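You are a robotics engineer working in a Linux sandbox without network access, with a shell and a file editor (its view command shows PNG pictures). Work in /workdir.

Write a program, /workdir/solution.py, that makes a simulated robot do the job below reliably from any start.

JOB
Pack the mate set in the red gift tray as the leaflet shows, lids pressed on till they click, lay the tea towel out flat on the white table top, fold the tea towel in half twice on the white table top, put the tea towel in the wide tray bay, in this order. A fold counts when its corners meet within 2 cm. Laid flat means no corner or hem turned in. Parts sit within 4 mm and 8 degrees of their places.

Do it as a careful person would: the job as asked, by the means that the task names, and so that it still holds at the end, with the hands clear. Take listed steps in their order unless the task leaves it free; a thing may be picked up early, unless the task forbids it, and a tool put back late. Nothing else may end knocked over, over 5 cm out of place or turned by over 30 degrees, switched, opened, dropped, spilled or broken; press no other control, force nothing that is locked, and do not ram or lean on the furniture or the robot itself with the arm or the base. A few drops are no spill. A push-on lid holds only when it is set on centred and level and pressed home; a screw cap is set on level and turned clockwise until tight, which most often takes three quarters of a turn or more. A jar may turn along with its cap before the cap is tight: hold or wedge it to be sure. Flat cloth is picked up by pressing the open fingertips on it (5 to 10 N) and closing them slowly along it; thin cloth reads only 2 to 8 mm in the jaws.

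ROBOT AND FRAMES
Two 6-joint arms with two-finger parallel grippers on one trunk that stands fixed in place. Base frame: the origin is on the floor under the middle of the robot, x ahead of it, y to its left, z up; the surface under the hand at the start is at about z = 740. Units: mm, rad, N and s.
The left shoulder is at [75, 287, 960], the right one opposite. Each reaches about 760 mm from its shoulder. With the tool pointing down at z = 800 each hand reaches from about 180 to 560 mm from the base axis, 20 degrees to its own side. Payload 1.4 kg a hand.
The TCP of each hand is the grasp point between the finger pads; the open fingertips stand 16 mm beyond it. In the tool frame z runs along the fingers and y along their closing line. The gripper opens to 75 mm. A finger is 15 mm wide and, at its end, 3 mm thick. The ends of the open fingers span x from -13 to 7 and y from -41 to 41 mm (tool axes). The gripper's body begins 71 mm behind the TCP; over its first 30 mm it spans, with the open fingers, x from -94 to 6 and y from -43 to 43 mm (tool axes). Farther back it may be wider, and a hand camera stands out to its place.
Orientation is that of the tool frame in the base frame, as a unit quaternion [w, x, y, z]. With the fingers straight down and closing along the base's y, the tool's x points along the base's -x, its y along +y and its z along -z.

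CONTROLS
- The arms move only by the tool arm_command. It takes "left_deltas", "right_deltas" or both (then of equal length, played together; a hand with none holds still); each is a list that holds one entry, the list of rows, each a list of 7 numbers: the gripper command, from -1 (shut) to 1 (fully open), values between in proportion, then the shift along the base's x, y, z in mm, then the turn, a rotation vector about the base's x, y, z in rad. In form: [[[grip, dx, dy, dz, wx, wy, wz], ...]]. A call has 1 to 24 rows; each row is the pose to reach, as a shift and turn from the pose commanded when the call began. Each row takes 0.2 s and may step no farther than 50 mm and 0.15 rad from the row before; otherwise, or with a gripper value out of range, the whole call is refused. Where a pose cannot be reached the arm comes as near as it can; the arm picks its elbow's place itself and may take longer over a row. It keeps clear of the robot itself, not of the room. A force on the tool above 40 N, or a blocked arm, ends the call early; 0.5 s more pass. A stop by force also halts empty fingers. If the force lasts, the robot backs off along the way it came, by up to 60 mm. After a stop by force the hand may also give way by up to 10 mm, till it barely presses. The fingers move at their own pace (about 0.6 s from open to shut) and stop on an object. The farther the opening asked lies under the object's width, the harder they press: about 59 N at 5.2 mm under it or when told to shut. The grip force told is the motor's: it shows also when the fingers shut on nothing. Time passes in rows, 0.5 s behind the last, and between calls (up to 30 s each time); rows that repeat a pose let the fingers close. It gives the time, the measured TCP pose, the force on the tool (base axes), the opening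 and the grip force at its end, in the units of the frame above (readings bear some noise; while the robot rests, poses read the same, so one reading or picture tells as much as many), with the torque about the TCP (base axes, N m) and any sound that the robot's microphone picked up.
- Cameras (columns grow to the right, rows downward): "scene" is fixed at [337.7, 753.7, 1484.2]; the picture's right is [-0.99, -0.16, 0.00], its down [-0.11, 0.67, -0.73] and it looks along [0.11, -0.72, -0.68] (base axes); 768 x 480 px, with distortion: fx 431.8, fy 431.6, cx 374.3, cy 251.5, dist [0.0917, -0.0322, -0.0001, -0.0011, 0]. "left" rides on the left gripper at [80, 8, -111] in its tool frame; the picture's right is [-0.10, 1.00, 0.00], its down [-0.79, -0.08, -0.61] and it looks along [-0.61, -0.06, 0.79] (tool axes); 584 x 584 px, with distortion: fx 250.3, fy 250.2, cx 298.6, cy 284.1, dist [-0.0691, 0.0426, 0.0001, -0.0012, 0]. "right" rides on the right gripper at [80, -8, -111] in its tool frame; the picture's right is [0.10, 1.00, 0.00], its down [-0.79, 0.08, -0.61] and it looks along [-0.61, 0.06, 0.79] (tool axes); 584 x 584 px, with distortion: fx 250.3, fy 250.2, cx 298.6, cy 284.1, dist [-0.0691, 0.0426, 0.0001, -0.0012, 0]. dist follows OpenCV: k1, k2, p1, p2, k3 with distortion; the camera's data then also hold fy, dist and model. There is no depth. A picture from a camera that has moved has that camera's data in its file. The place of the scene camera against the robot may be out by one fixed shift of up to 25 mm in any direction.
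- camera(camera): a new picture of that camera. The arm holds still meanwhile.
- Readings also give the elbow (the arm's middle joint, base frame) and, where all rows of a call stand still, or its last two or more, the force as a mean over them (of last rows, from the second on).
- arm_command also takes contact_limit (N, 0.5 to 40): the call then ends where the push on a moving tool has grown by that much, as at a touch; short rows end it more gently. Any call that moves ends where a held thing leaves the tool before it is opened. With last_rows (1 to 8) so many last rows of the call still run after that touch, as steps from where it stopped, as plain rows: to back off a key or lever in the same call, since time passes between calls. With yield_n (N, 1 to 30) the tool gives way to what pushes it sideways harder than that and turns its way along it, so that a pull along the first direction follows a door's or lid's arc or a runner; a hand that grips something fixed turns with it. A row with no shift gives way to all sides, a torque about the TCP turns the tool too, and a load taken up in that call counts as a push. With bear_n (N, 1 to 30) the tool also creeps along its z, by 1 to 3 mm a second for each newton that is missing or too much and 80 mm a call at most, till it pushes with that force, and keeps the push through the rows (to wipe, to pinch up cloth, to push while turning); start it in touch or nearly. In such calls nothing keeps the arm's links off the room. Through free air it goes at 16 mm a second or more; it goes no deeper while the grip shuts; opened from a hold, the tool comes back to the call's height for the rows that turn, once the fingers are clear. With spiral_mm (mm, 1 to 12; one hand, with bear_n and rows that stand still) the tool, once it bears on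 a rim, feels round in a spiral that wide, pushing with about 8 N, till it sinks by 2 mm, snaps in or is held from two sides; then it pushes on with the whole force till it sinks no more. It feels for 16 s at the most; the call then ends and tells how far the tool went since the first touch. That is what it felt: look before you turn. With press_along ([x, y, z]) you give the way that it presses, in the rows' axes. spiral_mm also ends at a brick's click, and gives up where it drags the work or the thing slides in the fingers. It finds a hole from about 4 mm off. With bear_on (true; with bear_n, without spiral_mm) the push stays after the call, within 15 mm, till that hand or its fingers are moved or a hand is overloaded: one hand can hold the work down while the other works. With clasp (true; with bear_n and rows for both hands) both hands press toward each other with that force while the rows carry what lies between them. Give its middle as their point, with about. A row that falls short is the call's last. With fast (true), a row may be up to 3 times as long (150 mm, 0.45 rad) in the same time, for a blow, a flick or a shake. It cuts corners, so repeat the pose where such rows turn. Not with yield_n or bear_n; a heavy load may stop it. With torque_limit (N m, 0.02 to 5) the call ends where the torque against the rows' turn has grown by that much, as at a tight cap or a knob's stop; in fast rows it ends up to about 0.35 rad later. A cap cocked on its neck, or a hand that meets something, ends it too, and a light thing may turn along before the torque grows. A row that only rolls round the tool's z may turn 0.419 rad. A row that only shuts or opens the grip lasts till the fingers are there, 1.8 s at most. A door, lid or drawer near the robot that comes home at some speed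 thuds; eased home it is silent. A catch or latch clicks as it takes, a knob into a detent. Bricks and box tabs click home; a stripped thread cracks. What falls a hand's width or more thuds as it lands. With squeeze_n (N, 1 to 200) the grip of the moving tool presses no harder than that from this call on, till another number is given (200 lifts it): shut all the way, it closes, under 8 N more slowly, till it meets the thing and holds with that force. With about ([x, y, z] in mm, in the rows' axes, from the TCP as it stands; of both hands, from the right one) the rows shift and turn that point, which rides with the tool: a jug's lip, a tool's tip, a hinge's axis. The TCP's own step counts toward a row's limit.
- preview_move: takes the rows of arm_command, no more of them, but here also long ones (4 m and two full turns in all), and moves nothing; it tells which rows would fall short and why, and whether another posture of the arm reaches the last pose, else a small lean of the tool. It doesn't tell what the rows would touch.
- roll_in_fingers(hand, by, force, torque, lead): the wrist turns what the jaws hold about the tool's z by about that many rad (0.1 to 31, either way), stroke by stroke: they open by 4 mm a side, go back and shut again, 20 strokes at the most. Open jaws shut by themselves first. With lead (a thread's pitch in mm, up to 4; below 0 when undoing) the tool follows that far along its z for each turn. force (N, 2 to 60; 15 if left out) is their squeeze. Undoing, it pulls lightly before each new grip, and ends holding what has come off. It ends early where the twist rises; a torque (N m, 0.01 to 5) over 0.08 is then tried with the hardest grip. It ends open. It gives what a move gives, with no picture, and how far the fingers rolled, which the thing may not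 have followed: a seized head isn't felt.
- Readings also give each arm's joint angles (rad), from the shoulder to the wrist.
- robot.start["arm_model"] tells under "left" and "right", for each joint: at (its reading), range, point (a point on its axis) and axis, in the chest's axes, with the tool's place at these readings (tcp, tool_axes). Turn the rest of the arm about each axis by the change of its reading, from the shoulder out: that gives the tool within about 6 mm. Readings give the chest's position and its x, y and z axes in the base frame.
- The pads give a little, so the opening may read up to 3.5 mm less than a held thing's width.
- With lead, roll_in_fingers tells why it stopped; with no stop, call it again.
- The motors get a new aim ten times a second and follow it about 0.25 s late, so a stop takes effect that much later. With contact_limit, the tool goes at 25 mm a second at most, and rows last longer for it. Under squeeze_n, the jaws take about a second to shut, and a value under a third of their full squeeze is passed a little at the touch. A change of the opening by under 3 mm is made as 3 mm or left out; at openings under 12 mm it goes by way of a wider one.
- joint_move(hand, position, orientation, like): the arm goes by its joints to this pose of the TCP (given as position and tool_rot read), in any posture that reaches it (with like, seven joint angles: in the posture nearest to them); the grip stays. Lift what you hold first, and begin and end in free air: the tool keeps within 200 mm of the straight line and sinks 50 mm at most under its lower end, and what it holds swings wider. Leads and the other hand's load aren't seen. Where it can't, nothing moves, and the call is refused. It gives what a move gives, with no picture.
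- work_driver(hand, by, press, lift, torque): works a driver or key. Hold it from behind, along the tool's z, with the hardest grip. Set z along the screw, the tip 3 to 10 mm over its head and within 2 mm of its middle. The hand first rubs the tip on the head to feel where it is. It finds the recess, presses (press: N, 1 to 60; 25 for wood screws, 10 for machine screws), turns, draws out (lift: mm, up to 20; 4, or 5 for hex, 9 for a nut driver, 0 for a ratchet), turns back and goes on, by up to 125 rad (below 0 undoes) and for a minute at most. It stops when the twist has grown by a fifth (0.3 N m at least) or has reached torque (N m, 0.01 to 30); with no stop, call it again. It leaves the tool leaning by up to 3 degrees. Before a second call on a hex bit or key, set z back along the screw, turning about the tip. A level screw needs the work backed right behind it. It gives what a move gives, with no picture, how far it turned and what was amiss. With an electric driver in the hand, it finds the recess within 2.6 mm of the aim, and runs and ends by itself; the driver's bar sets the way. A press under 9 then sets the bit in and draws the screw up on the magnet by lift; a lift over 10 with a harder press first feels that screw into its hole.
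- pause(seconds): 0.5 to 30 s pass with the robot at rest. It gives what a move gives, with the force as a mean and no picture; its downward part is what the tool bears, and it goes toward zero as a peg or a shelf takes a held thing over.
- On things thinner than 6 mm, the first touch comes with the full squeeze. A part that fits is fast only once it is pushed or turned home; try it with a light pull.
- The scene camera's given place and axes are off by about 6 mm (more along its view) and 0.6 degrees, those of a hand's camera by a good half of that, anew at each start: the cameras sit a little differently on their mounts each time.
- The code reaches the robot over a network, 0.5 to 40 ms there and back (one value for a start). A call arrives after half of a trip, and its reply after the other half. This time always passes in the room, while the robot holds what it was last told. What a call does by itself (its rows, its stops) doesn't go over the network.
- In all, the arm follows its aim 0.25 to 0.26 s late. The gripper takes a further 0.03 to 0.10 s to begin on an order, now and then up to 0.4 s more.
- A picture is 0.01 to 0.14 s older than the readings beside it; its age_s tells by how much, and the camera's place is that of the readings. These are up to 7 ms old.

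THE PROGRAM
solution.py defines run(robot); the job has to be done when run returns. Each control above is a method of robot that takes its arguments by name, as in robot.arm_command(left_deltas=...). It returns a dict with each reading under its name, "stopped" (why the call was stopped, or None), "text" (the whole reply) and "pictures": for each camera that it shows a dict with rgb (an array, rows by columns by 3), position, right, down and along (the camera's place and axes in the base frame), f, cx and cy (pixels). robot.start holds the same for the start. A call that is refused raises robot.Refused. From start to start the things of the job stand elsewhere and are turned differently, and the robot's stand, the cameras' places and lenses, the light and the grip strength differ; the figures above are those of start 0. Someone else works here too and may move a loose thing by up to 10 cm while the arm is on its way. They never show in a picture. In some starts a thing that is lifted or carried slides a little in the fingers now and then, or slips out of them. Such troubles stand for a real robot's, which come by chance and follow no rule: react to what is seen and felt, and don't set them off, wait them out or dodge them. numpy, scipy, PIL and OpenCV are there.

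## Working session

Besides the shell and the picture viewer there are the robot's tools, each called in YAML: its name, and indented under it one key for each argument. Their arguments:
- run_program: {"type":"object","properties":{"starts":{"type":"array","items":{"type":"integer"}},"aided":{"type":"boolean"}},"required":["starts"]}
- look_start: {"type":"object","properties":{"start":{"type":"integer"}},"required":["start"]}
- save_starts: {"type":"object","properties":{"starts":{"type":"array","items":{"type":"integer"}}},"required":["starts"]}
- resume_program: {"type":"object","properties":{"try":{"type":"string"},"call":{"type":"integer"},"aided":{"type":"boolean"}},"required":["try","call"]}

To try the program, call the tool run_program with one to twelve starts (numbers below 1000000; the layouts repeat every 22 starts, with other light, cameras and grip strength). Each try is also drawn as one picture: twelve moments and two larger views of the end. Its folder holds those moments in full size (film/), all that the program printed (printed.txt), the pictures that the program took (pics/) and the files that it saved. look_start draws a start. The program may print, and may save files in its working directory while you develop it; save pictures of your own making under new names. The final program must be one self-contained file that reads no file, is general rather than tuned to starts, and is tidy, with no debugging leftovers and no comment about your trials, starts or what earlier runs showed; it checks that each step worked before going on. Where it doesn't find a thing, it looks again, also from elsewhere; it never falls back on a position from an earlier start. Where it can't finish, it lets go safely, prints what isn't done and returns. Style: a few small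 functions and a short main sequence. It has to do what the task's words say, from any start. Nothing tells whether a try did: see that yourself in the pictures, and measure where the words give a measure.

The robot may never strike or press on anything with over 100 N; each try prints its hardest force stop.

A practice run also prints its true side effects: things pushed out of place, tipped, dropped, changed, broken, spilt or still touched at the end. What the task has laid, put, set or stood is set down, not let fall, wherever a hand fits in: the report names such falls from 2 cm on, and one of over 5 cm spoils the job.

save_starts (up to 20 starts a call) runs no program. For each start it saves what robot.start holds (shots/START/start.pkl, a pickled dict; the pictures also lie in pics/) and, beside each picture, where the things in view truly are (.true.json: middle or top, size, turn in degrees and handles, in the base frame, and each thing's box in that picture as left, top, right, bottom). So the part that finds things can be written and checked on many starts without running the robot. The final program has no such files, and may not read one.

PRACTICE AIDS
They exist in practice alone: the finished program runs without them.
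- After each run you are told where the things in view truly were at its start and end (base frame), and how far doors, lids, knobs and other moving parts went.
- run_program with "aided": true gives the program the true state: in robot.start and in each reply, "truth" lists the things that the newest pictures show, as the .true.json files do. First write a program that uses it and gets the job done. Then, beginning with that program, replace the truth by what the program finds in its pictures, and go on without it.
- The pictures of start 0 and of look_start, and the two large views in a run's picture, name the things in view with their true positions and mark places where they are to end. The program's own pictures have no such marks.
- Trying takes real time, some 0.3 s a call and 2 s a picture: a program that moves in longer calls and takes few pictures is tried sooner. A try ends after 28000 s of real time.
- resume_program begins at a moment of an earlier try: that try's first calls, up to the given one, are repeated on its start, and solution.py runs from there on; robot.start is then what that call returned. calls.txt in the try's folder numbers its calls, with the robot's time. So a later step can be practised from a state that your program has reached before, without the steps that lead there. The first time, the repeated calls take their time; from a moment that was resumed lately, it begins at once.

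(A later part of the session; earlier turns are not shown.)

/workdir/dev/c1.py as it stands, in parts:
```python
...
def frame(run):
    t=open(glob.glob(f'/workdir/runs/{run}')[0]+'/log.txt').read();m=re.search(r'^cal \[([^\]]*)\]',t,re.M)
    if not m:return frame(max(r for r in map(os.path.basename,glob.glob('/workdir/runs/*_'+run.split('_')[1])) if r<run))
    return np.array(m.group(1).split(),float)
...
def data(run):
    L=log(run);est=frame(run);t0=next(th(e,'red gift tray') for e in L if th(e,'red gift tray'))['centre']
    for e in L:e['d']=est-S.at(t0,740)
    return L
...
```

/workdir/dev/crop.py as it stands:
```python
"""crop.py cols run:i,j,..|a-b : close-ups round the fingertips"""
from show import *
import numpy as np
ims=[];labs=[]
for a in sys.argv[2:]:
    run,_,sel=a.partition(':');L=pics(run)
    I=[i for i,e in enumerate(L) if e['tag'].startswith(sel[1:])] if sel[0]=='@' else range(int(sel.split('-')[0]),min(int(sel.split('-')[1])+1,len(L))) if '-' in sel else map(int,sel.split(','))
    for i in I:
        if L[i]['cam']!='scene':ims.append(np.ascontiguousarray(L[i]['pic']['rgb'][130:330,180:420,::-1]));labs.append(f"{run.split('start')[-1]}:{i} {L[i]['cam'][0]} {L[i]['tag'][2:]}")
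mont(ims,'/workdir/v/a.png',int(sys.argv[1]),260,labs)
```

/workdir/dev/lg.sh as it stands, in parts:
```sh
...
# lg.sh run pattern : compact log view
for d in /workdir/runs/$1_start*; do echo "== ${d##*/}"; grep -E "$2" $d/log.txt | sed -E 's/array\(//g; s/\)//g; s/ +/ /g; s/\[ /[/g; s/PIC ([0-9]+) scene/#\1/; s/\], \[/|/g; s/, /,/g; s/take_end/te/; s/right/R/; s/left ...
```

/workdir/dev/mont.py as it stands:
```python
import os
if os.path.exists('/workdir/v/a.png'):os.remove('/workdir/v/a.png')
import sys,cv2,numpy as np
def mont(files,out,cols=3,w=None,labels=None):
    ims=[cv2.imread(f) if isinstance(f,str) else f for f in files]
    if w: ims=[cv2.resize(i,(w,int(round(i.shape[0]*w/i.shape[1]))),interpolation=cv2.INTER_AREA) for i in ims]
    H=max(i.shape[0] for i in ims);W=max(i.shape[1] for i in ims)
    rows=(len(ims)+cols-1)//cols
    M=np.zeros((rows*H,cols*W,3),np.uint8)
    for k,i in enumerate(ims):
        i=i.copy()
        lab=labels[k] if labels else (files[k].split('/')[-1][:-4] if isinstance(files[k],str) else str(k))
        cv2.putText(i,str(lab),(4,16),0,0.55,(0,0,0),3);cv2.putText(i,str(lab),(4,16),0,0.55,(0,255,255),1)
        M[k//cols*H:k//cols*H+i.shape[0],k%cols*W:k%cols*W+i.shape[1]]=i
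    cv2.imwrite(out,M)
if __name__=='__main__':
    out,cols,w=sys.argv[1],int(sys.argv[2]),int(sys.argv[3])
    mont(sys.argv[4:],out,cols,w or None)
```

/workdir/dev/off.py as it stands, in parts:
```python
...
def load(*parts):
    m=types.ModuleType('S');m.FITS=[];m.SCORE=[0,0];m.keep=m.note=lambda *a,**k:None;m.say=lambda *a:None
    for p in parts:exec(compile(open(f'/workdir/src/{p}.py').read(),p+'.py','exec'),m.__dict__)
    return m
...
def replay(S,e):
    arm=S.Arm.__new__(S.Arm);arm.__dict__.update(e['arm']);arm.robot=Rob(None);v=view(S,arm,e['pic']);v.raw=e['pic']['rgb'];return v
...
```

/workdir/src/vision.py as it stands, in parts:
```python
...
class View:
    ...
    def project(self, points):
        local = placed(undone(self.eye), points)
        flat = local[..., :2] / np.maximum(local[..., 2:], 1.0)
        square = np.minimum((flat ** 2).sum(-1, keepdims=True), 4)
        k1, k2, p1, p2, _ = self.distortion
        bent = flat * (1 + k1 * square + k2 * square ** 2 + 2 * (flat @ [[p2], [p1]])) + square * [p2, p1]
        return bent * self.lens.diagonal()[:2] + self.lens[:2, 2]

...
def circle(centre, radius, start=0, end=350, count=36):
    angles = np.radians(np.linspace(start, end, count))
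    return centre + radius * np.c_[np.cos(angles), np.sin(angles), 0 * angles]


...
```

```bash
cd /workdir/dev; sed -i 's/^from show import \*/from show import *\nimport numpy as np/' crop.py; python3 crop.py 6 044_start1:1-24; cat show.py top.py; cat ../src/x25.py; cat ../src/fold_v5.py | sed -n 60,152p
```

```text
import sys,pickle,cv2,glob
from mont import mont
def pics(run):
    L=pickle.load(open(glob.glob(f'/workdir/runs/{run}')[0]+'/log.pkl','rb'))
    for e in L:e['pic']['rgb']=cv2.imdecode(e['pic']['rgb'],1)
    return L
if __name__=='__main__':
    cols,w=int(sys.argv[1]),int(sys.argv[2]);ims=[];labs=[]
    for a in sys.argv[3:]:
        run,_,sel=a.partition(':');L=pics(run)
        if sel in('scene','left','right'):I=[i for i,e in enumerate(L) if e['cam']==sel]
        elif sel.startswith('@'):I=[i for i,e in enumerate(L) if e['tag'].startswith(sel[1:])]
        elif '-' in sel[1:] and ',' not in sel:a,b=sel.split('-');I=range(int(a),min(int(b)+1,len(L)))
        elif sel:I=[int(s)%len(L) for s in sel.split(',')]
        else:I=range(len(L))
        for i in I:
            im=L[i]['pic']['rgb'][...,::-1]
            if L[i]['cam']!='scene':im=im[:400]
            ims.append(im);labs.append(f"{run.split('start')[-1]}:{i} {L[i]['cam'][0]} {L[i]['tag']}")
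    mont(ims,'/workdir/v/a.png',cols,w,labs)
"""top.py cols run[:first-last] ... : each overview rectified to one top view (x up, y left), with the following pinches"""
from c1 import *
import re
S=load('core','vision','tray','towel')
def rect(vs,sc=2.2,y0=520,y1=-200,x0=660,x1=130):
    xs,ys=np.arange(x0,x1,-sc),np.arange(y0,y1,-sc);g=np.stack([*np.meshgrid(xs,ys,indexing='ij'),np.full((len(xs),len(ys)),743.)],-1)
    out=np.full(g.shape,90,np.uint8);best=np.full(g.shape[:2],1e9)
    for v in vs:
        uv=v.project(g).astype(np.float32);ok=cv2.remap(v.free,uv[...,0],uv[...,1],cv2.INTER_NEAREST)>0;d=np.where(ok,S.length(g-v.eye[0]),2e9)
        im=cv2.remap(v.raw[...,::-1].copy(),uv[...,0],uv[...,1],cv2.INTER_LINEAR);out[d<best]=im[d<best];best=np.minimum(best,d)
    return out,lambda p:(int((y0-p[1])/sc),int((x0-p[0])/sc))
if __name__=='__main__':
  ims=[];labs=[]
  for a in sys.argv[2:]:
    run,_,sel=a.partition(':');L=data(run);T=open(f'/workdir/runs/{run}/log.txt').read().split('\n');lo,hi=map(int,sel.split('-')) if sel else(0,999);i=0
    while i<len(L):
        if 'overview' not in L[i]['tag'] or not lo<=i<=hi:i+=1;continue
        j=i
        while j<len(L) and j<i+4 and L[j]['tag']==L[i]['tag']:j+=1
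        im,px=rect([replay(S,e) for e in L[i:j]]);t=th(L[j-1],'tea towel')
        for c in(t['own_corners'] if t else[]):cv2.circle(im,px(c+L[i]['d']),2,(0,0,255),-1)
        k=next(k for k,l in enumerate(T) if l.startswith(f'PIC {j-1} '))
        for l in T[k+1:]:
            if 'overview' in l and l.startswith('PIC'):break
            if m:=re.match(r'take_end (\w+) (\w+) \[(.*)\] (\S+) (\S+) (\S+)',l):
                p=np.array(m[3].split(),float);u=S.toward(float(m[5])+90)*float(m[6])/2;cv2.line(im,px(p-u),px(p+u),(255,0,0) if m[1]=='left' else(200,0,200),2)
            if l.startswith('corners'):
                for c in re.findall(r'array\(\[(.*?)\]',l):cv2.circle(im,px(np.array(c.split(','),float)),5,(0,140,255),1)
        ims.append(im);labs.append(f"{run[9:]}:{i} {t and t['lies_open']}");i=j
  mont(ims,'../v/a.png',int(sys.argv[1]),None,labs)
def scoop2(arm, edge, inward, lean, tilt, push, depth=24, gap=40):
    frame = turn(np.cross(inward, UP) * np.radians(lean)) @ facing(wrap(heading(inward) - 90, 180), tilt)
    across = inward * np.cos(np.radians(lean)) + UP * np.sin(np.radians(lean))
    def rows(way):
        return {arm: [tip_at(at(edge + x * inward, floor + z) + (gap / 2 + 1) * across, frame) for x, z, gap in way]}
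    arm.gap, floor = gap, TABLE
    travel(rows([(-18, 50, gap), (-18, 12, gap)]), 35, 5)
    play(rows([(-18, z, gap) for z in (6, 2, 0, 0, 0)]), pushes=[0, 0, 2, 4, 4])
    floor = (tips(arm) - (gap / 2 + 1) * across)[2]
    play(rows([(x, 0, gap) for x in (*np.linspace(-14, depth, 7), depth, depth)]), pushes=push)
    View(arm); a = corners()
    gaps = np.r_[np.linspace(gap - 4, 4, 6), 0, 0, 0]
    play(rows([(depth - 2, 1, gap) for gap in gaps]) , {arm: np.where(gaps > 12, gaps, 0)})
    play(rows([(depth - 2, z, 0) for z in (5, 15, 15)]))
    View(arm); op = arm.opening; c = corners()
    play(rows([(depth - 2, 4, 0), (depth - 2, 3, 14), (depth - 2, 3, 28), (depth - 2, 3, 28), (5, 3, 28), (-15, 4, 28), (-25, 30, 28)]), {arm: [0, 14, 28, 28, 28, 28, 28]})
    return a, c, op
def main(robot):
    b = restore(robot); BENCH.append(b); L, R = b.left, b.right
    TAG[0] = 'T'; View(L)
    for arm, lean, tilt, push, swing in ((L, 40, 20, 2, 0), (R, 40, 0, 2, 0), (L, 30, 20, 2, 0), (R, 40, 20, 2, 0), (L, 50, 30, 2, 0), (R, 55, 0, 2, 0), (L, 40, 20, 4, 30), (R, 40, -15, 2, 0)):
        c0, c1, u, v = strip_frame(b); before = corners(); k = [0, 3] if arm is L else [1, 2]
        inward = about(2, np.radians(swing * arm.side)) @ (-u * arm.side)
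        TAG[0] = f'T {lean} {tilt} {push} {swing}'
        a, c, op = scoop2(arm, (c0 if arm is L else c1) + 18 * v * (swing == 0) + 8 * v * (swing != 0), inward, lean, tilt, push)
        View(arm)
        say('RESULT', arm.name, lean, tilt, push, swing, 'op', op, 'in', (a - before)[k].astype(int).tolist(), 'up', (c - before)[k].astype(int).tolist(), 'after', (corners() - before)[k].astype(int).tolist())

    def rows(way):
        return {arm: [tip_at(at(edge + x * inward, floor + z) + (gap / 2 + 3) * across, frame) for x, z, gap in way]}

    arm.gap, floor = 44, TABLE
    travel(rows([(-25, 80, 44), (-25, 15, 44)]), 35, 4)
    play(rows([(-25, z, 44) for z in (8, 3, 0, 0, 0)]), pushes=[0, 0, 2, 4, 4])
    floor = (tips(arm) - 25 * across)[2]
    play(rows([(x, 0.3, 44) for x in (-25, -20, -12, -4, 4, 12, 20, 26, 26, 26)]), pushes=1)
    TAG[0] = 'T scooped'; View(arm); say('floor', floor - TABLE)  #D
    gaps = np.r_[np.linspace(40, 4, 8), 0, 0, 0, 0]
    play(rows([(24, 1, gap) for gap in gaps]), {arm: np.where(gaps > 12, gaps, 0)})
    fingers({arm: 0})
    return has_cloth(arm)


def take_layers(arm, corner):
    """Grips all layers of a short edge. Returns how far from the edge the fingertips hold them."""
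    inward, edge = corner[1][:, 0], placed(corner, [0, V['v'], 0])
    frame = pinch_pose(arm, edge, heading(-inward * arm.side) - 90)[1]
    before = corners()  #D
    if V['grip'] == 'flat':
        held = scoop(arm, edge, inward)
    elif V['grip'] == 'push':
        held = pinch({arm: (edge + 20 * inward, turn(np.cross(inward, UP) * np.radians(3)) @ frame)}, 62, 10, inward={arm: inward})
    else:
        held = pinch({arm: (edge + 29 * inward, frame)}, 44, 16, inward={arm: inward})
    TAG[0] = 'T layers'; View(arm); say('LAYERS', arm.opening, arm.grip, (corners() - before).tolist())  #D
    if not held:
        raise Trouble("the towel's end could not be gripped")
    return 23 if V['grip'] == 'flat' else 50


def second_fold(bench, tops):
    """Takes the left end of the strip and lays it on the right end. Returns the top corner."""
    arm, flat = bench.left, V['grip'] == 'flat'
    park(bench.right)
    inset = take_layers(arm, tops[1])
    start, along = tips(arm), unit(tops[1][0] - tops[0][0])
    back = np.cross(along, UP)

    def arc(goal, back, angles):
        poses = []
        for angle in np.radians(angles):
            point = at(start + (goal - start) * (1 - np.cos(angle)) / 2, TABLE + 12 + 0.8 * (230 - inset) * np.sin(angle))
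            frame = turn(back * flat * np.radians(-40 + 60 * angle / np.pi)) @ facing(heading(back))
            poses.append(tip_at(point, arm.leaned(tip_at(point, frame)[0], frame)))
        return {arm: poses}

    travel(arc(placed(tops[0], [inset, V['v'], 0]), back, (15, 30, 45, 60)), 15, 20)
    scene('fold2 up')  #D
    travel(arc(placed(tops[0], [inset, V['v'], 0]), back, (75, 90, 105, 120)), 15, 20)
    TAG[0] = 'T fold2 aim'; scene('fold2 top')  #D
    lower = seen_corner(View(arm), tops[0][0], True)
    goal, outward = placed(lower, [inset, V['v'], 0]), -lower[1][:, 0]
    travel(arc(goal, lower[1][:, 1], (135, 150, 165)), 15, 20)
    TAG[0] = 'T fold2 down'; View(arm)  #D
    travel(arc(goal, lower[1][:, 1], (180,)), 15, 4)
    TAG[0] = 'T fold2 laid'; View(arm); scene('fold2 laid'); say('RESULT laid', pairs())  #D
    if flat:
        fingers({arm: 30})
        travel({arm: [(arm.point + x * outward + z * UP, arm.frame) for x, z in ((25, 12), (35, 70))]}, 15, 20)
    else:
        fingers({arm: 50})
        TAG[0] = 'T fold2 open'; View(arm)  #D
        play({arm: [tip_at(at(goal + x * outward, TABLE + z), arm.frame) for x, z in ((10, 14), (22, 14), (34, 14), (46, 13), (56, 11), (64, 8), (68, 5), (68, 5), (68, 20))]})
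        release([arm])
    TAG[0] = 'T fold2 done'  #D
    look_down(bench, arm, placed(lower, [90, 80, 0]), facing(0), 190)  #D
    park(arm)
    top = seen_corner(look_down(bench, bench.right, placed(lower, [35, 50, 0]), facing(0), 150), lower[0], True)
    say('RESULT fold2', pairs(), TRUTH['tea towel']['top_z'], TRUTH['tea towel']['lies_open'])  #D
    return top


def lay_in_bay(bench, top):
    """Lifts the folded towel by its open end and draws it down into the bay."""
    arm, bay, flat = bench.right, placed(bench.tray, BAY), V['grip'] == 'flat'
    inset = take_layers(arm, top)
    start, upright = tips(arm), {arm: facing(90)}
    sweep({arm: [start + [0, 15, 60]]}, {arm: arm.frame}, 20)
    sweep({arm: [start + [0, 60, 160], start + [0, 60, 270]]}, {arm: facing(0)}, 20)
    way = [[bay[0] + 110 - inset - distance, bay[1], TABLE + 10 + height] for distance, height in taut_way(220 - inset, 20)]
    sweep({arm: [[380, bay[1] + 60, 1020], at(way[0], 1020), way[0], way[0]]}, upright, 20)
    scene('bay hang'); say('RESULT bayhang', pairs())  #D
    sweep({arm: way[1:4]}, upright, 15)
    sweep({arm: way[4:]}, {arm: about(1, np.radians(20 * flat)) @ upright[arm]}, 15)
    TAG[0] = 'T bay laid'; View(arm); say('RESULT baylaid', pairs())  #D
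    fingers({arm: 30 if flat else 50})
    if flat:
        move(arm, arm.point + [20, 0, 15])
    release([arm], 30)
    TAG[0] = 'T bay done'; look_down(bench, arm, bay, facing(0), 230); say('RESULT bay', pairs(), TRUTH['tea towel']['top_z'], corners().mean(0) + bench.d - bay)  #D
```

View /workdir/v/a.png

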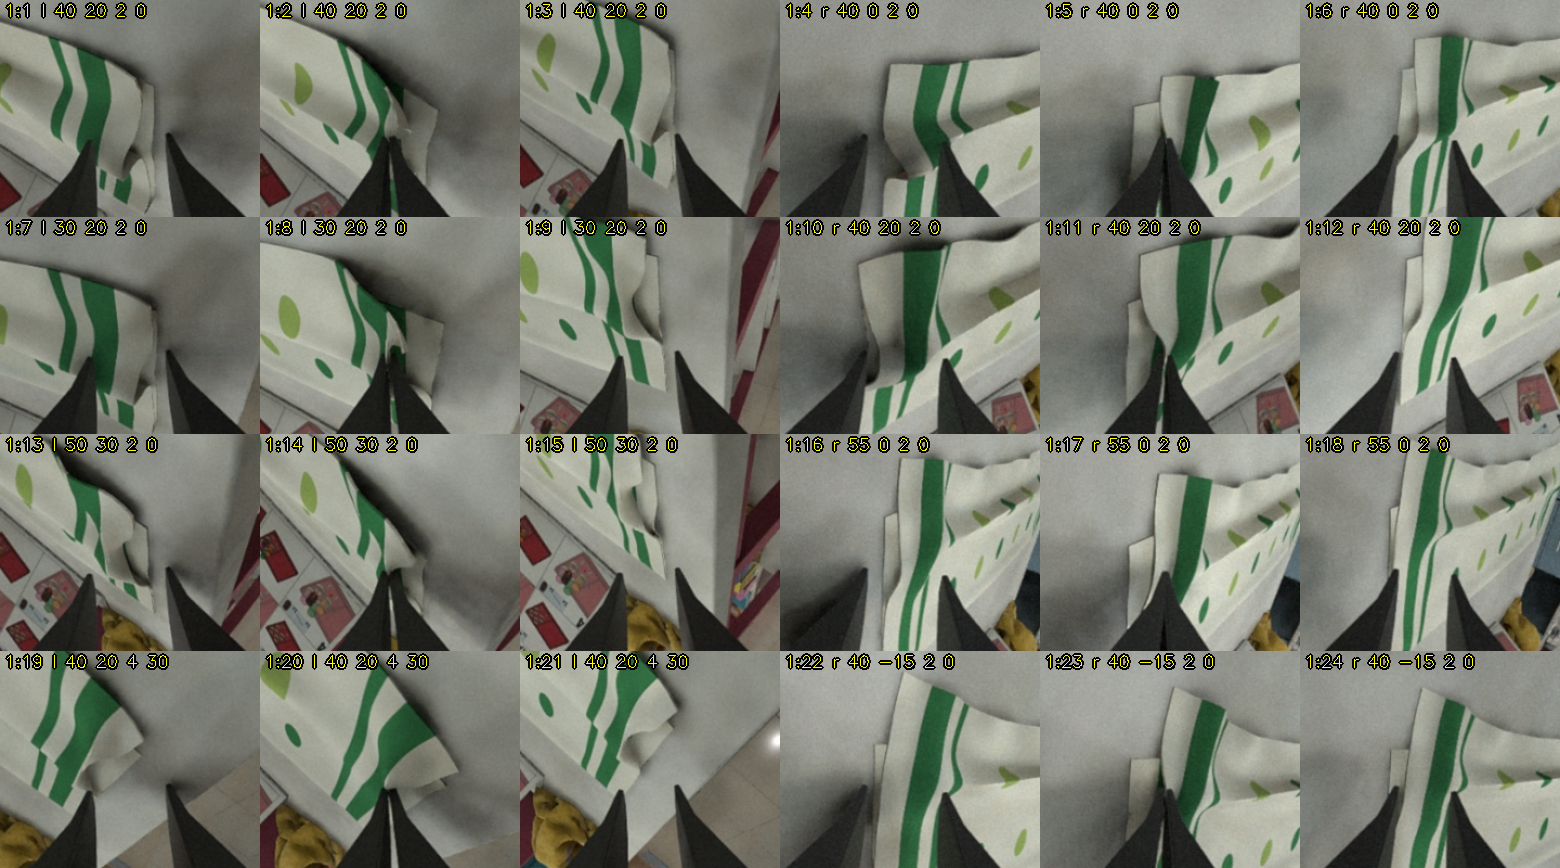

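```bash
cd /workdir/runs; sed -n 1,30p 044_start1/log.txt | cut -c1-220; cat ../src/state.py | cut -c1-200
```

```text
PIC 0 left T [[345, 503, 741], [298, 27, 741], [289, 25, 743], [339, 497, 746]] 0.48 765.0
  t227.3 r3 l n11 [364.4 515.4 778.9] e [-1.  -1.7 -0.5] [-0.1  0.9 -0.5] F [-0.3 -2.   1. ] op 40.0  
  t228.9 r4 l n5 [364.4 515.4 766.9] e [ 0.2  2.  -2.5] [ 0.7  0.2 -0.7] F [ 0.9 -1.4  5.8] op 39.6  
  t231.2 r5 l n9 [360.3 473.6 764.2] e [ 6.5 23.  -0.5] [ 4.9 -2.1 -0.1] F [-0.2  6.4  5.1] op 40.0  
PIC 1 left T 40 20 2 0 [[345, 503, 741], [298, 27, 741], [289, 25, 743], [339, 497, 746]] 0.48 765.0
  t233.6 r13 l n9 [362.  490.8 752.4] e [ 0.2 -2.7  7.7] [-1.2  0.9  0.4] F [-1.5 -3.6  2.1] op 2.0  
  t234.8 r16 l n3 [362.  490.8 766.4] e [-0.6 -2.3 -4.4] [-0.6 -0.1  0.2] F [ 3.2  2.6 -1. ] op 2.0  
PIC 2 left T 40 20 2 0 [[346, 504, 741], [297, 31, 741], [286, 33, 743], [344, 496, 760]] 0.49 762.0
  t236.8 r21 l n7 [365.5 526.9 790.4] e [ 3.1  5.8 -1.7] [ 1.5 -1.2 -0.2] F [ 0.2 -0.5 -0.6] op 27.9  
PIC 3 left T 40 20 2 0 [[348, 521, 741], [294, 49, 741], [282, 51, 743], [341, 520, 746]] 0.49 765.0
RESULT left 40 20 2 0 op 2.0 in [[0, 0, 0], [0, 0, 0]] up [[1, 1, 0], [5, -1, 14]] after [[3, 18, 0], [2, 23, 0]]
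  t239.4 r25 r n10 [309.6  36.  777.8] e [ 2.  -0.9 -4.7] [-0.9  0.1  0.2] F [-0.4  1.4  1.5] op 40.0  
  t240.3 r26 r n2 [309.6  36.  777.8] e [-2.7 -0.9 -3.7] [-0.4  0.4  0.2] F [ 2.9  1.3 -1.7] op 40.0  
  t241.9 r27 r n5 [309.6  36.  765.8] e [ 0.5 -2.4  1.5] [-0.6 -0.  -0.2] F [-0.1  2.3  6.1] op 39.6  
  t243.9 r28 r n9 [314.4  77.8 767.2] e [  1.5 -30.1   1.5] [-3.8  2.1 -1.7] F [0.3 0.2 1.2] op 39.8  stopped in row 8 (right hand): the force on the tool passed its limit at 40 N (the readings are from after the stop); 
    >> ['stopped in row 8 (right hand): the force on the tool passed its limit at 40 N (the readings are from after the']
PIC 4 right T 40 0 2 0 [[348, 521, 741], [294, 49, 741], [282, 51, 743], [341, 520, 746]] 0.49 765.0
  t246.3 r35 r n9 [312.4  60.6 755.3] e [-0.8  0.8  3.6] [ 0.9 -0.5  0.1] F [-0.6  2.3  2.6] op 1.1  
  t247.4 r37 r n3 [312.4  60.6 769.3] e [ 0.1 -1.9 -3.2] [-0.5  0.5  0.1] F [ 0.9  1.4 -2.7] op 1.1  
PIC 5 right T 40 0 2 0 [[348, 521, 741], [295, 51, 741], [283, 68, 741], [341, 520, 746]] 0.49 765.0
  t249.4 r42 r n7 [308.3  24.5 793.3] e [4.1 4.9 4.9] [ 0.6 -1.2 -0.1] F [ 2.2  1.8 -1.7] op 28.6  
PIC 6 right T 40 0 2 0 [[348, 521, 741], [295, 50, 741], [279, 60, 741], [341, 520, 746]] 0.49 765.0
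RESULT right 40 0 2 0 op 1.1 in [[0, 0, 0], [0, 0, 0]] up [[1, 2, 0], [1, 17, -2]] after [[1, 1, 0], [-3, 9, -2]]
  t251.0 r45 l n5 [367.  528.5 777.6] e [-0.4 -2.7 -4.2] [-0.4  0.2  0.4] F [-0.6  1.6  1.8] op 40.0  
  t251.9 r46 l n2 [367.  528.5 777.6] e [-0.1 -0.3  0.8] [-0.3  0.1  0.2] F [-0.6 -1.5 -1.2] op 40.0  
  t253.4 r47 l n5 [367.  528.5 765.6] e [-0.3  2.5 -3.4] [ 0.7  0.1 -0.9] F [-1.   0.1  6.9] op 39.8  
  t255.8 r49 l n9 [362.3 486.8 762.1] e [ 4.3 21.9  0. ] [ 4.5 -1.4 -0.3] F [0.7 5.5 4.2] op 40.0  
PIC 7 left T 30 20 2 0 [[348, 521, 741], [295, 50, 741], [279, 60, 741], [341, 520, 746]] 0.49 765.0
  t258.2 r55 l n9 [364.5 506.  753.1] e [-1.5 -3.1  3.7] [-0.9  0.7 -0.1] F [-1.3 -2.6  1.9] op 2.2  
  t259.3 r58 l n3 [364.5 506.  767.1] e [-0.2 -1.1 -4.9] [-0.3  0.2  0. ] F [ 1.3  0.8 -0.6] op 2.2  


SAVED = {
 'left': {'errors': [0.000533, 0.011877, 0.002311, 0.051049, -0.019326, 0.068989, 8.575897, 1.577917, -0.428993, -0.003195, 0.005001, 0.004554], 'lens_shift': [4.27881, -0.182491, -0.724625], 'white':
 'right': {'errors': [0.000276, -0.002551, 0.00232, 0.013757, 0.011738, -0.016683, -0.343404, 0.376493, -2.406228, -0.005267, -0.00236, -0.002818], 'lens_shift': [2.125247, 1.680217, 1.950615], 'white
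 'tray': [309.1, -338.8, 740.0], 'true_tray': [310.0, -340.0, 757.0]}
class Desk: pass
def restore(robot):
    b = Desk()
    for n, side in (('left', 1), ('right', -1)):
        a = Arm.__new__(Arm); a.robot, a.name, a.side, a.foot = robot, n, side, np.array([60.0, 300.0 * side, 960.0])
        a.lag = a.lead = a.strain = np.zeros(6)
        for k, v in SAVED[n].items(): setattr(a, k, np.array(v) if k != 'mount' else tuple(map(np.array, v)))
        a.read(robot.start); a.gap = a.opening if a.opening > 9 else 0; setattr(b, n, a)
    b.tray = np.array(SAVED['tray']), np.eye(3); b.tray_edge = b.tray[0][1] + 212; b.right_edge = max(b.tray_edge + 50, -70); b.d = b.tray[0] - at(SAVED['true_tray'], TABLE)
    return b
```

```bash
cd /workdir/runs; for d in 039_start*; do echo $d; grep -h "^STATE\|^RESULT fold1 done" $d/log.txt | sed 's/array//g; s/np.float64//g' | cut -c1-200; done
```

```text
039_start1
STATE 0 (([-318., -494., -235., -246., -321., -274.]), ([741., 741., 759., 741.]), 0.16, 825.0) []
STATE 1 (([ -0.,   2.,  -5., -11.,  -8.,   5.]), ([741., 742., 741., 741.]), 0.95, 756.0) ['near']
RESULT fold1 done 03:[6,6,-5] 12:[9,2,-2] 32:[50,472,3] max 481 765.0
RESULT fold1 done 03:[6,6,-5] 12:[9,2,-2] 32:[50,472,3] max 481 765.0
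039_start12
STATE 0 (([-311., -484., -233., -227., -311., -274.]), ([741., 741., 741., 741.]), 0.18, 817.0) []
STATE 1 (([ 6.,  7., -2.,  2.,  5.,  8.]), ([741., 743., 741., 742.]), 0.99, 746.0) ['near']
RESULT fold1 done 03:[-8,27,-2] 12:[-32,-11,-2] 32:[11,432,0] max 471 766.0
RESULT fold1 done 03:[-8,27,-2] 12:[-32,-11,-2] 32:[11,432,0] max 471 766.0
039_start24
STATE 0 (([-305., -491., -225., -236., -297., -269.]), ([741., 741., 741., 741.]), 0.18, 819.0) []
STATE 1 (([ -4., -41., -63.,   5.,   8.,   9.]), ([741., 744., 741., 745.]), 0.95, 773.0) ['near']
STATE 2 (([ 4.,  6.,  5., -9., -2.,  3.]), ([741., 741., 741., 745.]), 0.98, 752.0) ['near', 'far']
RESULT fold1 done 03:[-23,27,1] 12:[-5,2,-5] 32:[37,436,-3] max 463 778.0
RESULT fold1 done 03:[-23,27,1] 12:[-5,2,-5] 32:[37,436,-3] max 463 778.0
039_start31
STATE 0 (([-309., -481., -233., -228., -311., -282.]), ([741., 741., 741., 741.]), 0.19, 821.0) []
STATE 1 (([ 10.,   3., -21.,  -4., -16.,  -7.]), ([741., 743., 742., 741.]), 0.98, 751.0) ['near']
RESULT fold1 done 03:[102,10,0] 12:[-3,27,0] 32:[19,471,0] max 496 760.0
RESULT fold1 done 03:[102,10,0] 12:[-3,27,0] 32:[19,471,0] max 496 760.0
039_start36
STATE 0 (([-297., -490., -209., -244., -274., -239.]), ([741., 741., 741., 741.]), 0.2, 819.0) []
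STATE 1 (([ -95., -120.,  -37.,  -99.,  -56.,  -17.]), ([741., 743., 741., 742.]), 0.79, 775.0) ['near']
STATE 2 (([11.,  2.,  0., -4.,  4., -0.]), ([741., 743., 741., 742.]), 0.99, 752.0) ['near', 'far']
RESULT fold1 done 03:[8,-11,0] 12:[-4,-24,-3] 32:[11,-461,-5] max 472 768.0
RESULT fold1 done 03:[8,-11,0] 12:[-4,-24,-3] 32:[11,-461,-5] max 472 768.0
039_start47
STATE 0 (([-303., -491., -233., -245., -304., -273.]), ([741., 741., 782., 741.]), 0.17, 825.0) []
STATE 1 (([  9.,  10., -40.,   8., -52., -33.]), ([741., 742., 741., 749.]), 0.96, 762.0) ['near']
STATE 2 (([ 11.,  12., -12.,   4., -22., -16.]), ([741., 743., 743., 741.]), 0.98, 753.0) ['near', 'far']
RESULT fold1 done 03:[-36,46,3] 12:[-7,-1,-3] 32:[14,418,-2] max 465 771.0
RESULT fold1 done 03:[-36,46,3] 12:[-7,-1,-3] 32:[14,418,-2] max 465 771.0
039_start57
STATE 0 (([-305., -493., -235., -238., -308., -276.]), ([741., 741., 750., 741.]), 0.18, 818.0) []
STATE 1 (([  7.,   3., -12.,  -6.,  -2.,   8.]), ([741., 741., 745., 741.]), 0.97, 752.0) ['near']
RESULT fold1 done 03:[101,10,0] 12:[-12,15,-3] 32:[-20,472,-3] max 489 771.0
RESULT fold1 done 03:[101,10,0] 12:[-12,15,-3] 32:[-20,472,-3] max 489 771.0
039_start60
STATE 0 (([-298., -488., -227., -231., -292., -266.]), ([741., 741., 741., 741.]), 0.18, 815.0) []
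STATE 1 (([  7.,   4., -22., -11., -47., -34.]), ([741., 742., 741., 751.]), 0.94, 758.0) ['near']
RESULT fold1 done 03:[234,2,-8] 12:[-42,114,-3] 32:[-7,432,5] max 490 781.0
RESULT fold1 done 03:[234,2,-8] 12:[-42,114,-3] 32:[-7,432,5] max 490 781.0
039_start7
STATE 0 (([-308., -492., -198., -239., -276., -232.]), ([741., 741., 749., 742.]), 0.19, 820.0) []
STATE 1 (([  7.,  10., -21.,   5., -52., -43.]), ([741., 742., 741., 741.]), 0.98, 754.0) ['near']
RESULT fold1 done 03:[4,51,-2] 12:[-4,2,-1] 32:[42,410,1] max 463 775.0
RESULT fold1 done 03:[4,51,-2] 12:[-4,2,-1] 32:[42,410,1] max 463 775.0
039_start70
STATE 0 (([-301., -477., -221., -237., -289., -250.]), ([741., 741., 741., 741.]), 0.19, 819.0) []
STATE 1 (([ 7., -0.,  2., -2., 10.,  5.]), ([741., 742., 741., 743.]), 0.98, 753.0) ['near']
RESULT fold1 done 03:[3,8,-1] 12:[6,0,-2] 32:[23,455,2] max 464 767.0
RESULT fold1 done 03:[3,8,-1] 12:[6,0,-2] 32:[23,455,2] max 464 767.0
039_start77
STATE 0 (([-302., -482., -203., -233., -275., -227.]), ([741., 741., 755., 741.]), 0.19, 820.0) []
STATE 1 (([-336., -362., -195.,  -45., -376., -359.]), ([750., 751., 751., 990.]), 0.24, 1018.0) ['near']
STATE 2 (([-333., -366.,  -97.,  -47., -207., -329.]), ([747., 751., 756., 741.]), 0.33, 789.0) ['near', 'far']
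039_start79
STATE 0 (([-305., -493., -235., -238., -308., -276.]), ([741., 741., 750., 741.]), 0.18, 818.0) []
STATE 1 (([  4.,   4., -17.,   5.,  -4.,   4.]), ([741., 741., 741., 741.]), 0.98, 754.0) ['near']
RESULT fold1 done 03:[-9,6,-2] 12:[-27,-15,-2] 32:[23,436,0] max 459 769.0
RESULT fold1 done 03:[-9,6,-2] 12:[-27,-15,-2] 32:[23,436,0] max 459 769.0
```

```bash
cd /workdir/dev; python3 show.py 4 390 039_start1:@scene 039_start1:@hang 039_start1:@fold1 039_start1:@lay "039_start1:@T fold1" 039_start12:@hang 039_start12:@lay 039_start12:@fold1 "039_start12:@T fold1 aim"
```

```text
(no output)
```

View /workdir/v/a.png

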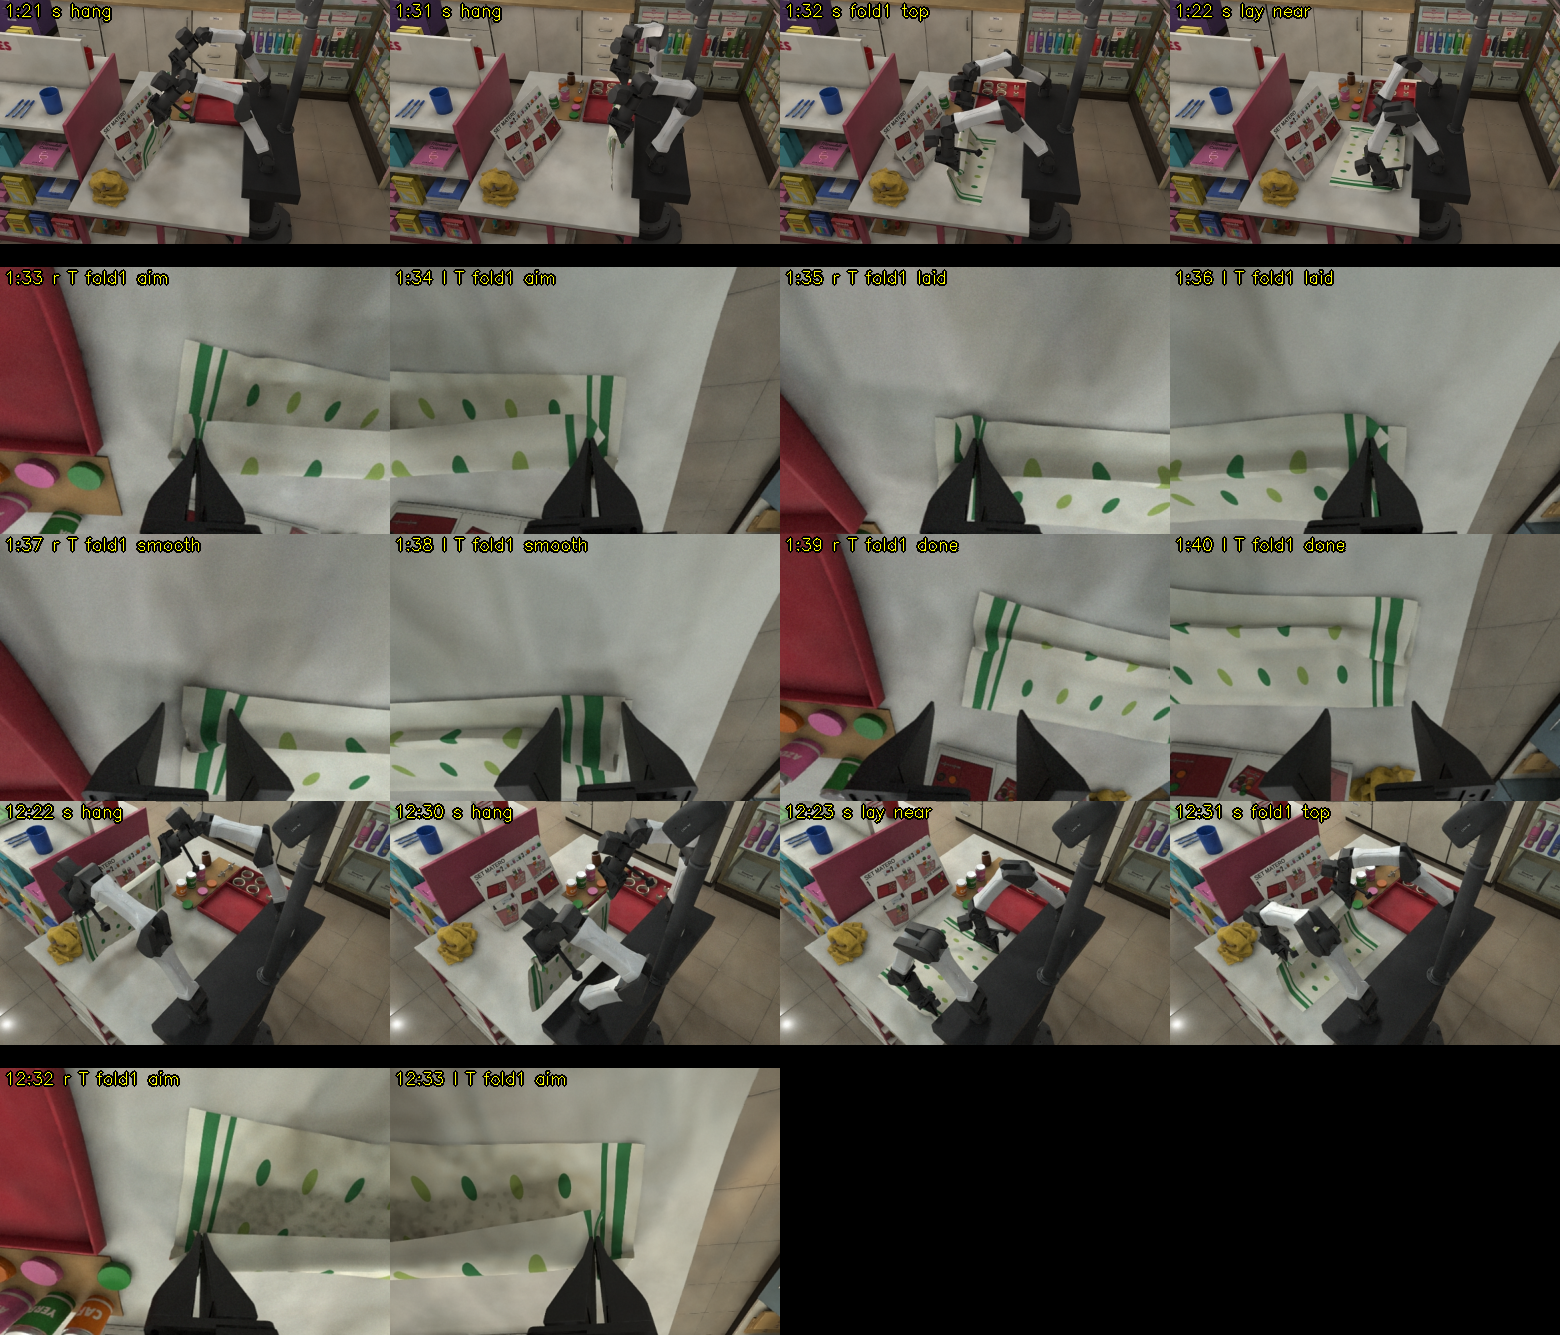

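```bash
cd /workdir/dev; cat c1.py ed.py dry6.py fake.py | head -150; ls ../runs | tr '\n' ' ' | tail -c 1500
```

```text
from off import *
import re,os
S=load('core','vision','tray')
np.set_printoptions(precision=2)
def frame(run):
    t=open(glob.glob(f'/workdir/runs/{run}')[0]+'/log.txt').read();m=re.search(r'^cal \[([^\]]*)\]',t,re.M)
    if not m:return frame(max(r for r in map(os.path.basename,glob.glob('/workdir/runs/*_'+run.split('_')[1])) if r<run))
    return np.array(m.group(1).split(),float)
N={'green yerba tin':('tin','green'),'pink sugar tin':('tin','pink'),'orange coffee tin':('tin','orange'),'wooden mate cup':('cup','cup'),'green tin lid':('lid','green'),'pink tin lid':('lid','pink'),'orange tin lid':('lid','orange')}
def data(run):
    L=log(run);est=frame(run);t0=next(th(e,'red gift tray') for e in L if th(e,'red gift tray'))['centre']
    for e in L:e['d']=est-S.at(t0,740)
    return L
if __name__=='__main__':
  C={};im=np.full((600,900,3),255,np.uint8)
  for s in(0,3,7,12):
    for e in data(f'008_start{s}')[8:]:
        if not e['tag'].startswith(('survey','hover','near','up','done')):continue
        v=replay(S,e)
        for t in e['truth']:
            if t['name'] in N and t['tilt']<12:
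                c=t['centre']+e['d'];u=S.unit(S.at(v.eye[0]-c,0));k=N[t['name']]
                P=c+np.array([u*27+[0,0,z] for z in(-15,15,20)]) if k[0]!='lid' else S.circle(c+[0,0,8],12,count=6)
                if v.shows(P).all():
                    uv=v.project(P);C.setdefault(k,[]).append([np.median(S.sample(l,uv)) for l in(v.r-v.g,v.g-v.b,v.r)])
            if t['name']=='mate set board':
                P=np.array([t['centre']+e['d']+[-72,y,-12] for y in(-190,-30,60,130)])
                if v.shows(P).all():C.setdefault(('board',),[]).append([np.median(S.sample(l,v.project(P))) for l in(v.r-v.g,v.g-v.b,v.r)])
        sub=(v.free>0)&(np.random.rand(584,584)<.004)
        for a,b,c in zip((v.r-v.g)[sub],(v.g-v.b)[sub],v.raw[sub]):cv2.circle(im,(int(450+a*250),int(430-b*200)),1,tuple(int(x) for x in c[::-1]),-1)
  for k,c in C.items():print(k,len(c),np.percentile(c,[8,50,92],axis=0).T.round(2).tolist())
  for a in np.arange(-1.5,2.1,.5):cv2.line(im,(int(450+a*250),0),(int(450+a*250),600),(200,200,200));cv2.line(im,(0,int(430-a*200)),(900,int(430-a*200)),(200,200,200))
  cv2.imwrite('../v/a.png',im)
import re,os
os.chdir('/workdir/src')
def sub(path, old, new, n=1):
    s=open(path).read(); assert s.count(old)>=1,(path,old[:60]); open(path,'w').write(s.replace(old,new) if n==0 else s.replace(old,new,n))
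def fn(path, name, new):
    s=open(path).read(); m=re.search(rf'^def {name}\(.*?\n(?=\n\n\S|\Z)', s, re.S|re.M); assert m,name
    open(path,'w').write(s[:m.start()]+new.lstrip('\n')+s[m.end()+(0 if new else 2):])
from fake import *
import json
C=json.loads(sys.argv[1]) if len(sys.argv)>1 else [[345, 503, 741], [298, 27, 741], [289, 25, 743], [339, 497, 746]]
old=Fake.reply
def reply(s):
    r=old(s);r['truth'][0]['own_corners']=C;return r
Fake.reply=reply
G['main'](R);print(R.t,R.calls);G['LOG'].flush();os.system("grep 'slanted' /tmp/log.txt")
"""a crude stand-in robot for dry runs of the towel code"""
import sys,pickle,numpy as np,cv2,os
from scipy.spatial.transform import Rotation as Ro
os.chdir('/tmp')
G={};exec(compile(open('/workdir/solution.py').read(),'solution.py','exec'),G)
at,toward,about=G['at'],G['toward'],G['about']
class Fake:
    class Refused(Exception):pass
    def __init__(s):
        s.start=pickle.load(open('/workdir/shots/0/start.pkl','rb'));s.st={k:v for k,v in s.start.items()};s.t=0;s.calls=0
        s.mount={n:G['joined'](G['undone'](s.pose(n)),G['camera_pose'](s.start['pictures'][n])) for n in('left','right')}
        s.towel=(at([208,-70],742),about(2,np.pi/2)@about(0,np.pi));s.size=(460,345);s.rays={}
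    def pose(s,n):
        w,x,y,z=s.st[n+'_tool_rot'];return np.array(s.st[n+'_position'],float),Ro.from_quat([x,y,z,w]).as_matrix()
    def reply(s):
        s.calls+=1;c=[G['placed'](s.towel,p).tolist() for p in([0,0,0],[460,0,0],[460,345,0],[0,345,0])]
        return dict(s.st,time_s=s.t,stopped=None,text='',truth=[dict(name='tea towel',own_corners=c,lies_open=1,top_z=745),dict(name='red gift tray',centre=[360,-390,757])])
    def arm_command(s,**k):
        for n in('left','right'):
            if n+'_deltas' in k:
                rows=np.array(k[n+'_deltas'][0]);assert 1<=len(rows)<=24 and np.isfinite(rows).all()
                p,f=s.pose(n);r=rows[-1];x,y,z,w=Ro.from_matrix(G['turn'](r[4:])@f).as_quat()
                s.st[n+'_position']=p+r[1:4];s.st[n+'_tool_rot']=[w,x,y,z];s.st[n+'_opening']=max(2,(r[0]+1)*37.5);s.st[n+'_grasp_force']=50*(r[0]<-.9)
        s.t+=.5+.2*len(rows);return s.reply()
    def camera(s,camera):
        P=dict(s.start['pictures'][camera])
        if camera!='scene':
            p,f=G['joined'](s.pose(camera),s.mount[camera]);P.update(position=p,right=f[:,0],down=f[:,1],along=f[:,2])
            if camera not in s.rays:
                uv=np.stack(np.meshgrid(np.arange(584.),np.arange(584.)),-1).reshape(-1,1,2)
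                s.rays[camera]=np.c_[cv2.undistortPoints(uv,np.array([[P['f'],0,P['cx']],[0,P['fy'],P['cy']],[0,0,1]]),np.array(P['dist'],float))[:,0],np.ones(len(uv))]
            d=s.rays[camera]@f.T;g=p+d*(742-p[2])/np.minimum(d[:,2:],-.01);x,y,_=G['placed'](G['undone'](s.towel),g).T
            on=(x>0)&(x<s.size[0])&(y>0)&(y<s.size[1]);e=np.minimum(x,460-x)
            gr=((e>18.6)&(e<34.6))|((e>46)&(e<53))|((e>80)&((((x-101.5+32.125)%64.25-32.125)/8.2)**2+(((y-48+41.5)%83-41.5)/15.8)**2<1))
            im=np.full((len(g),3),185,np.uint8);im[on]=200;im[on&gr]=(50,120,70);P['rgb']=im.reshape(584,584,3)
        return dict(s.reply(),pictures={camera:P})
R=Fake();G['ROBOT'].append(R) if 'ROBOT' in G else 0
class B:pass
b=B();b.left,b.right=G['Arm'](R,'left'),G['Arm'](R,'right');b.tray=np.array([360.,-390,740]),np.eye(3);b.tray_edge=-178;b.right_edge=-70;b.d=np.zeros(3)
018_start12 018_start2 018_start3 018_start4 018_start5 018_start6 018_start7 018_start8 019_start2 020_start0 020_start1 020_start10 020_start11 020_start12 020_start2 020_start3 020_start4 020_start5 020_start6 020_start7 020_start8 021_start0 022_start0 023_start0 024_start0 024_start1 024_start10 024_start11 024_start12 024_start2 024_start3 024_start4 024_start5 024_start6 024_start7 024_start8 025_start8 026_start8 027_start8 028_start8 029_start0 030_start0 031_start0 031_start1 031_start10 031_start11 031_start12 031_start2 031_start3 031_start4 031_start5 031_start6 031_start7 031_start8 034_start0 034_start22 034_start25 034_start27 034_start3 034_start30 034_start44 034_start47 034_start49 034_start5 034_start52 034_start8 035_start0 035_start22 035_start25 035_start27 035_start3 035_start30 035_start44 035_start47 035_start49 035_start5 035_start52 035_start8 036_start0 036_start1 036_start10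 036_start11 036_start12 036_start2 036_start3 036_start4 036_start5 036_start6 036_start7 036_start8 037_start11 037_start2 037_start24 037_start26 037_start33 037_start4 037_start46 037_start48 037_start55 037_start68 037_start70 037_start77 038_start10 038_start23 038_start28 038_start3 038_start30 038_start46 038_start48 038_start5 038_start51 038_start66 038_start75 038_start78 039_start1 039_start12 039_start24 039_start31 039_start36 039_start47 039_start57 039_start60 039_start7 039_start70 039_start77 039_start79 040_start1 041_start1 042_start1 043_start1 044_start1 
```

```bash
cd /workdir/dev; cat > e2.py <<'E'
from c1 import *
S=load('core','vision','tray','towel')
ims=[];labs=[]
runs=sorted(os.path.basename(r) for r in glob.glob('/workdir/runs/03[6789]_*'))
seen=set()
for run in runs:
    n=int(run.split('start')[1])
    if n%22 in seen:continue
    seen.add(n%22)
    L=data(run);e=[e for e in L if 'overview' in e['tag']][0];v=replay(S,e);ty=frame(run)[1]
    im=v.raw.copy()
    for x in range(200,560,30):
        p=v.project(np.array([x,ty+905,740.]));cv2.circle(im,tuple(np.int32(p)),2,(255,0,0),-1)
    ims.append(np.ascontiguousarray(im[:400,260:,::-1]));labs.append(str(n))
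mont(ims,'../v/a.png',7,225,labs)
E
python3 e2.py
```

```text
(no output)
```

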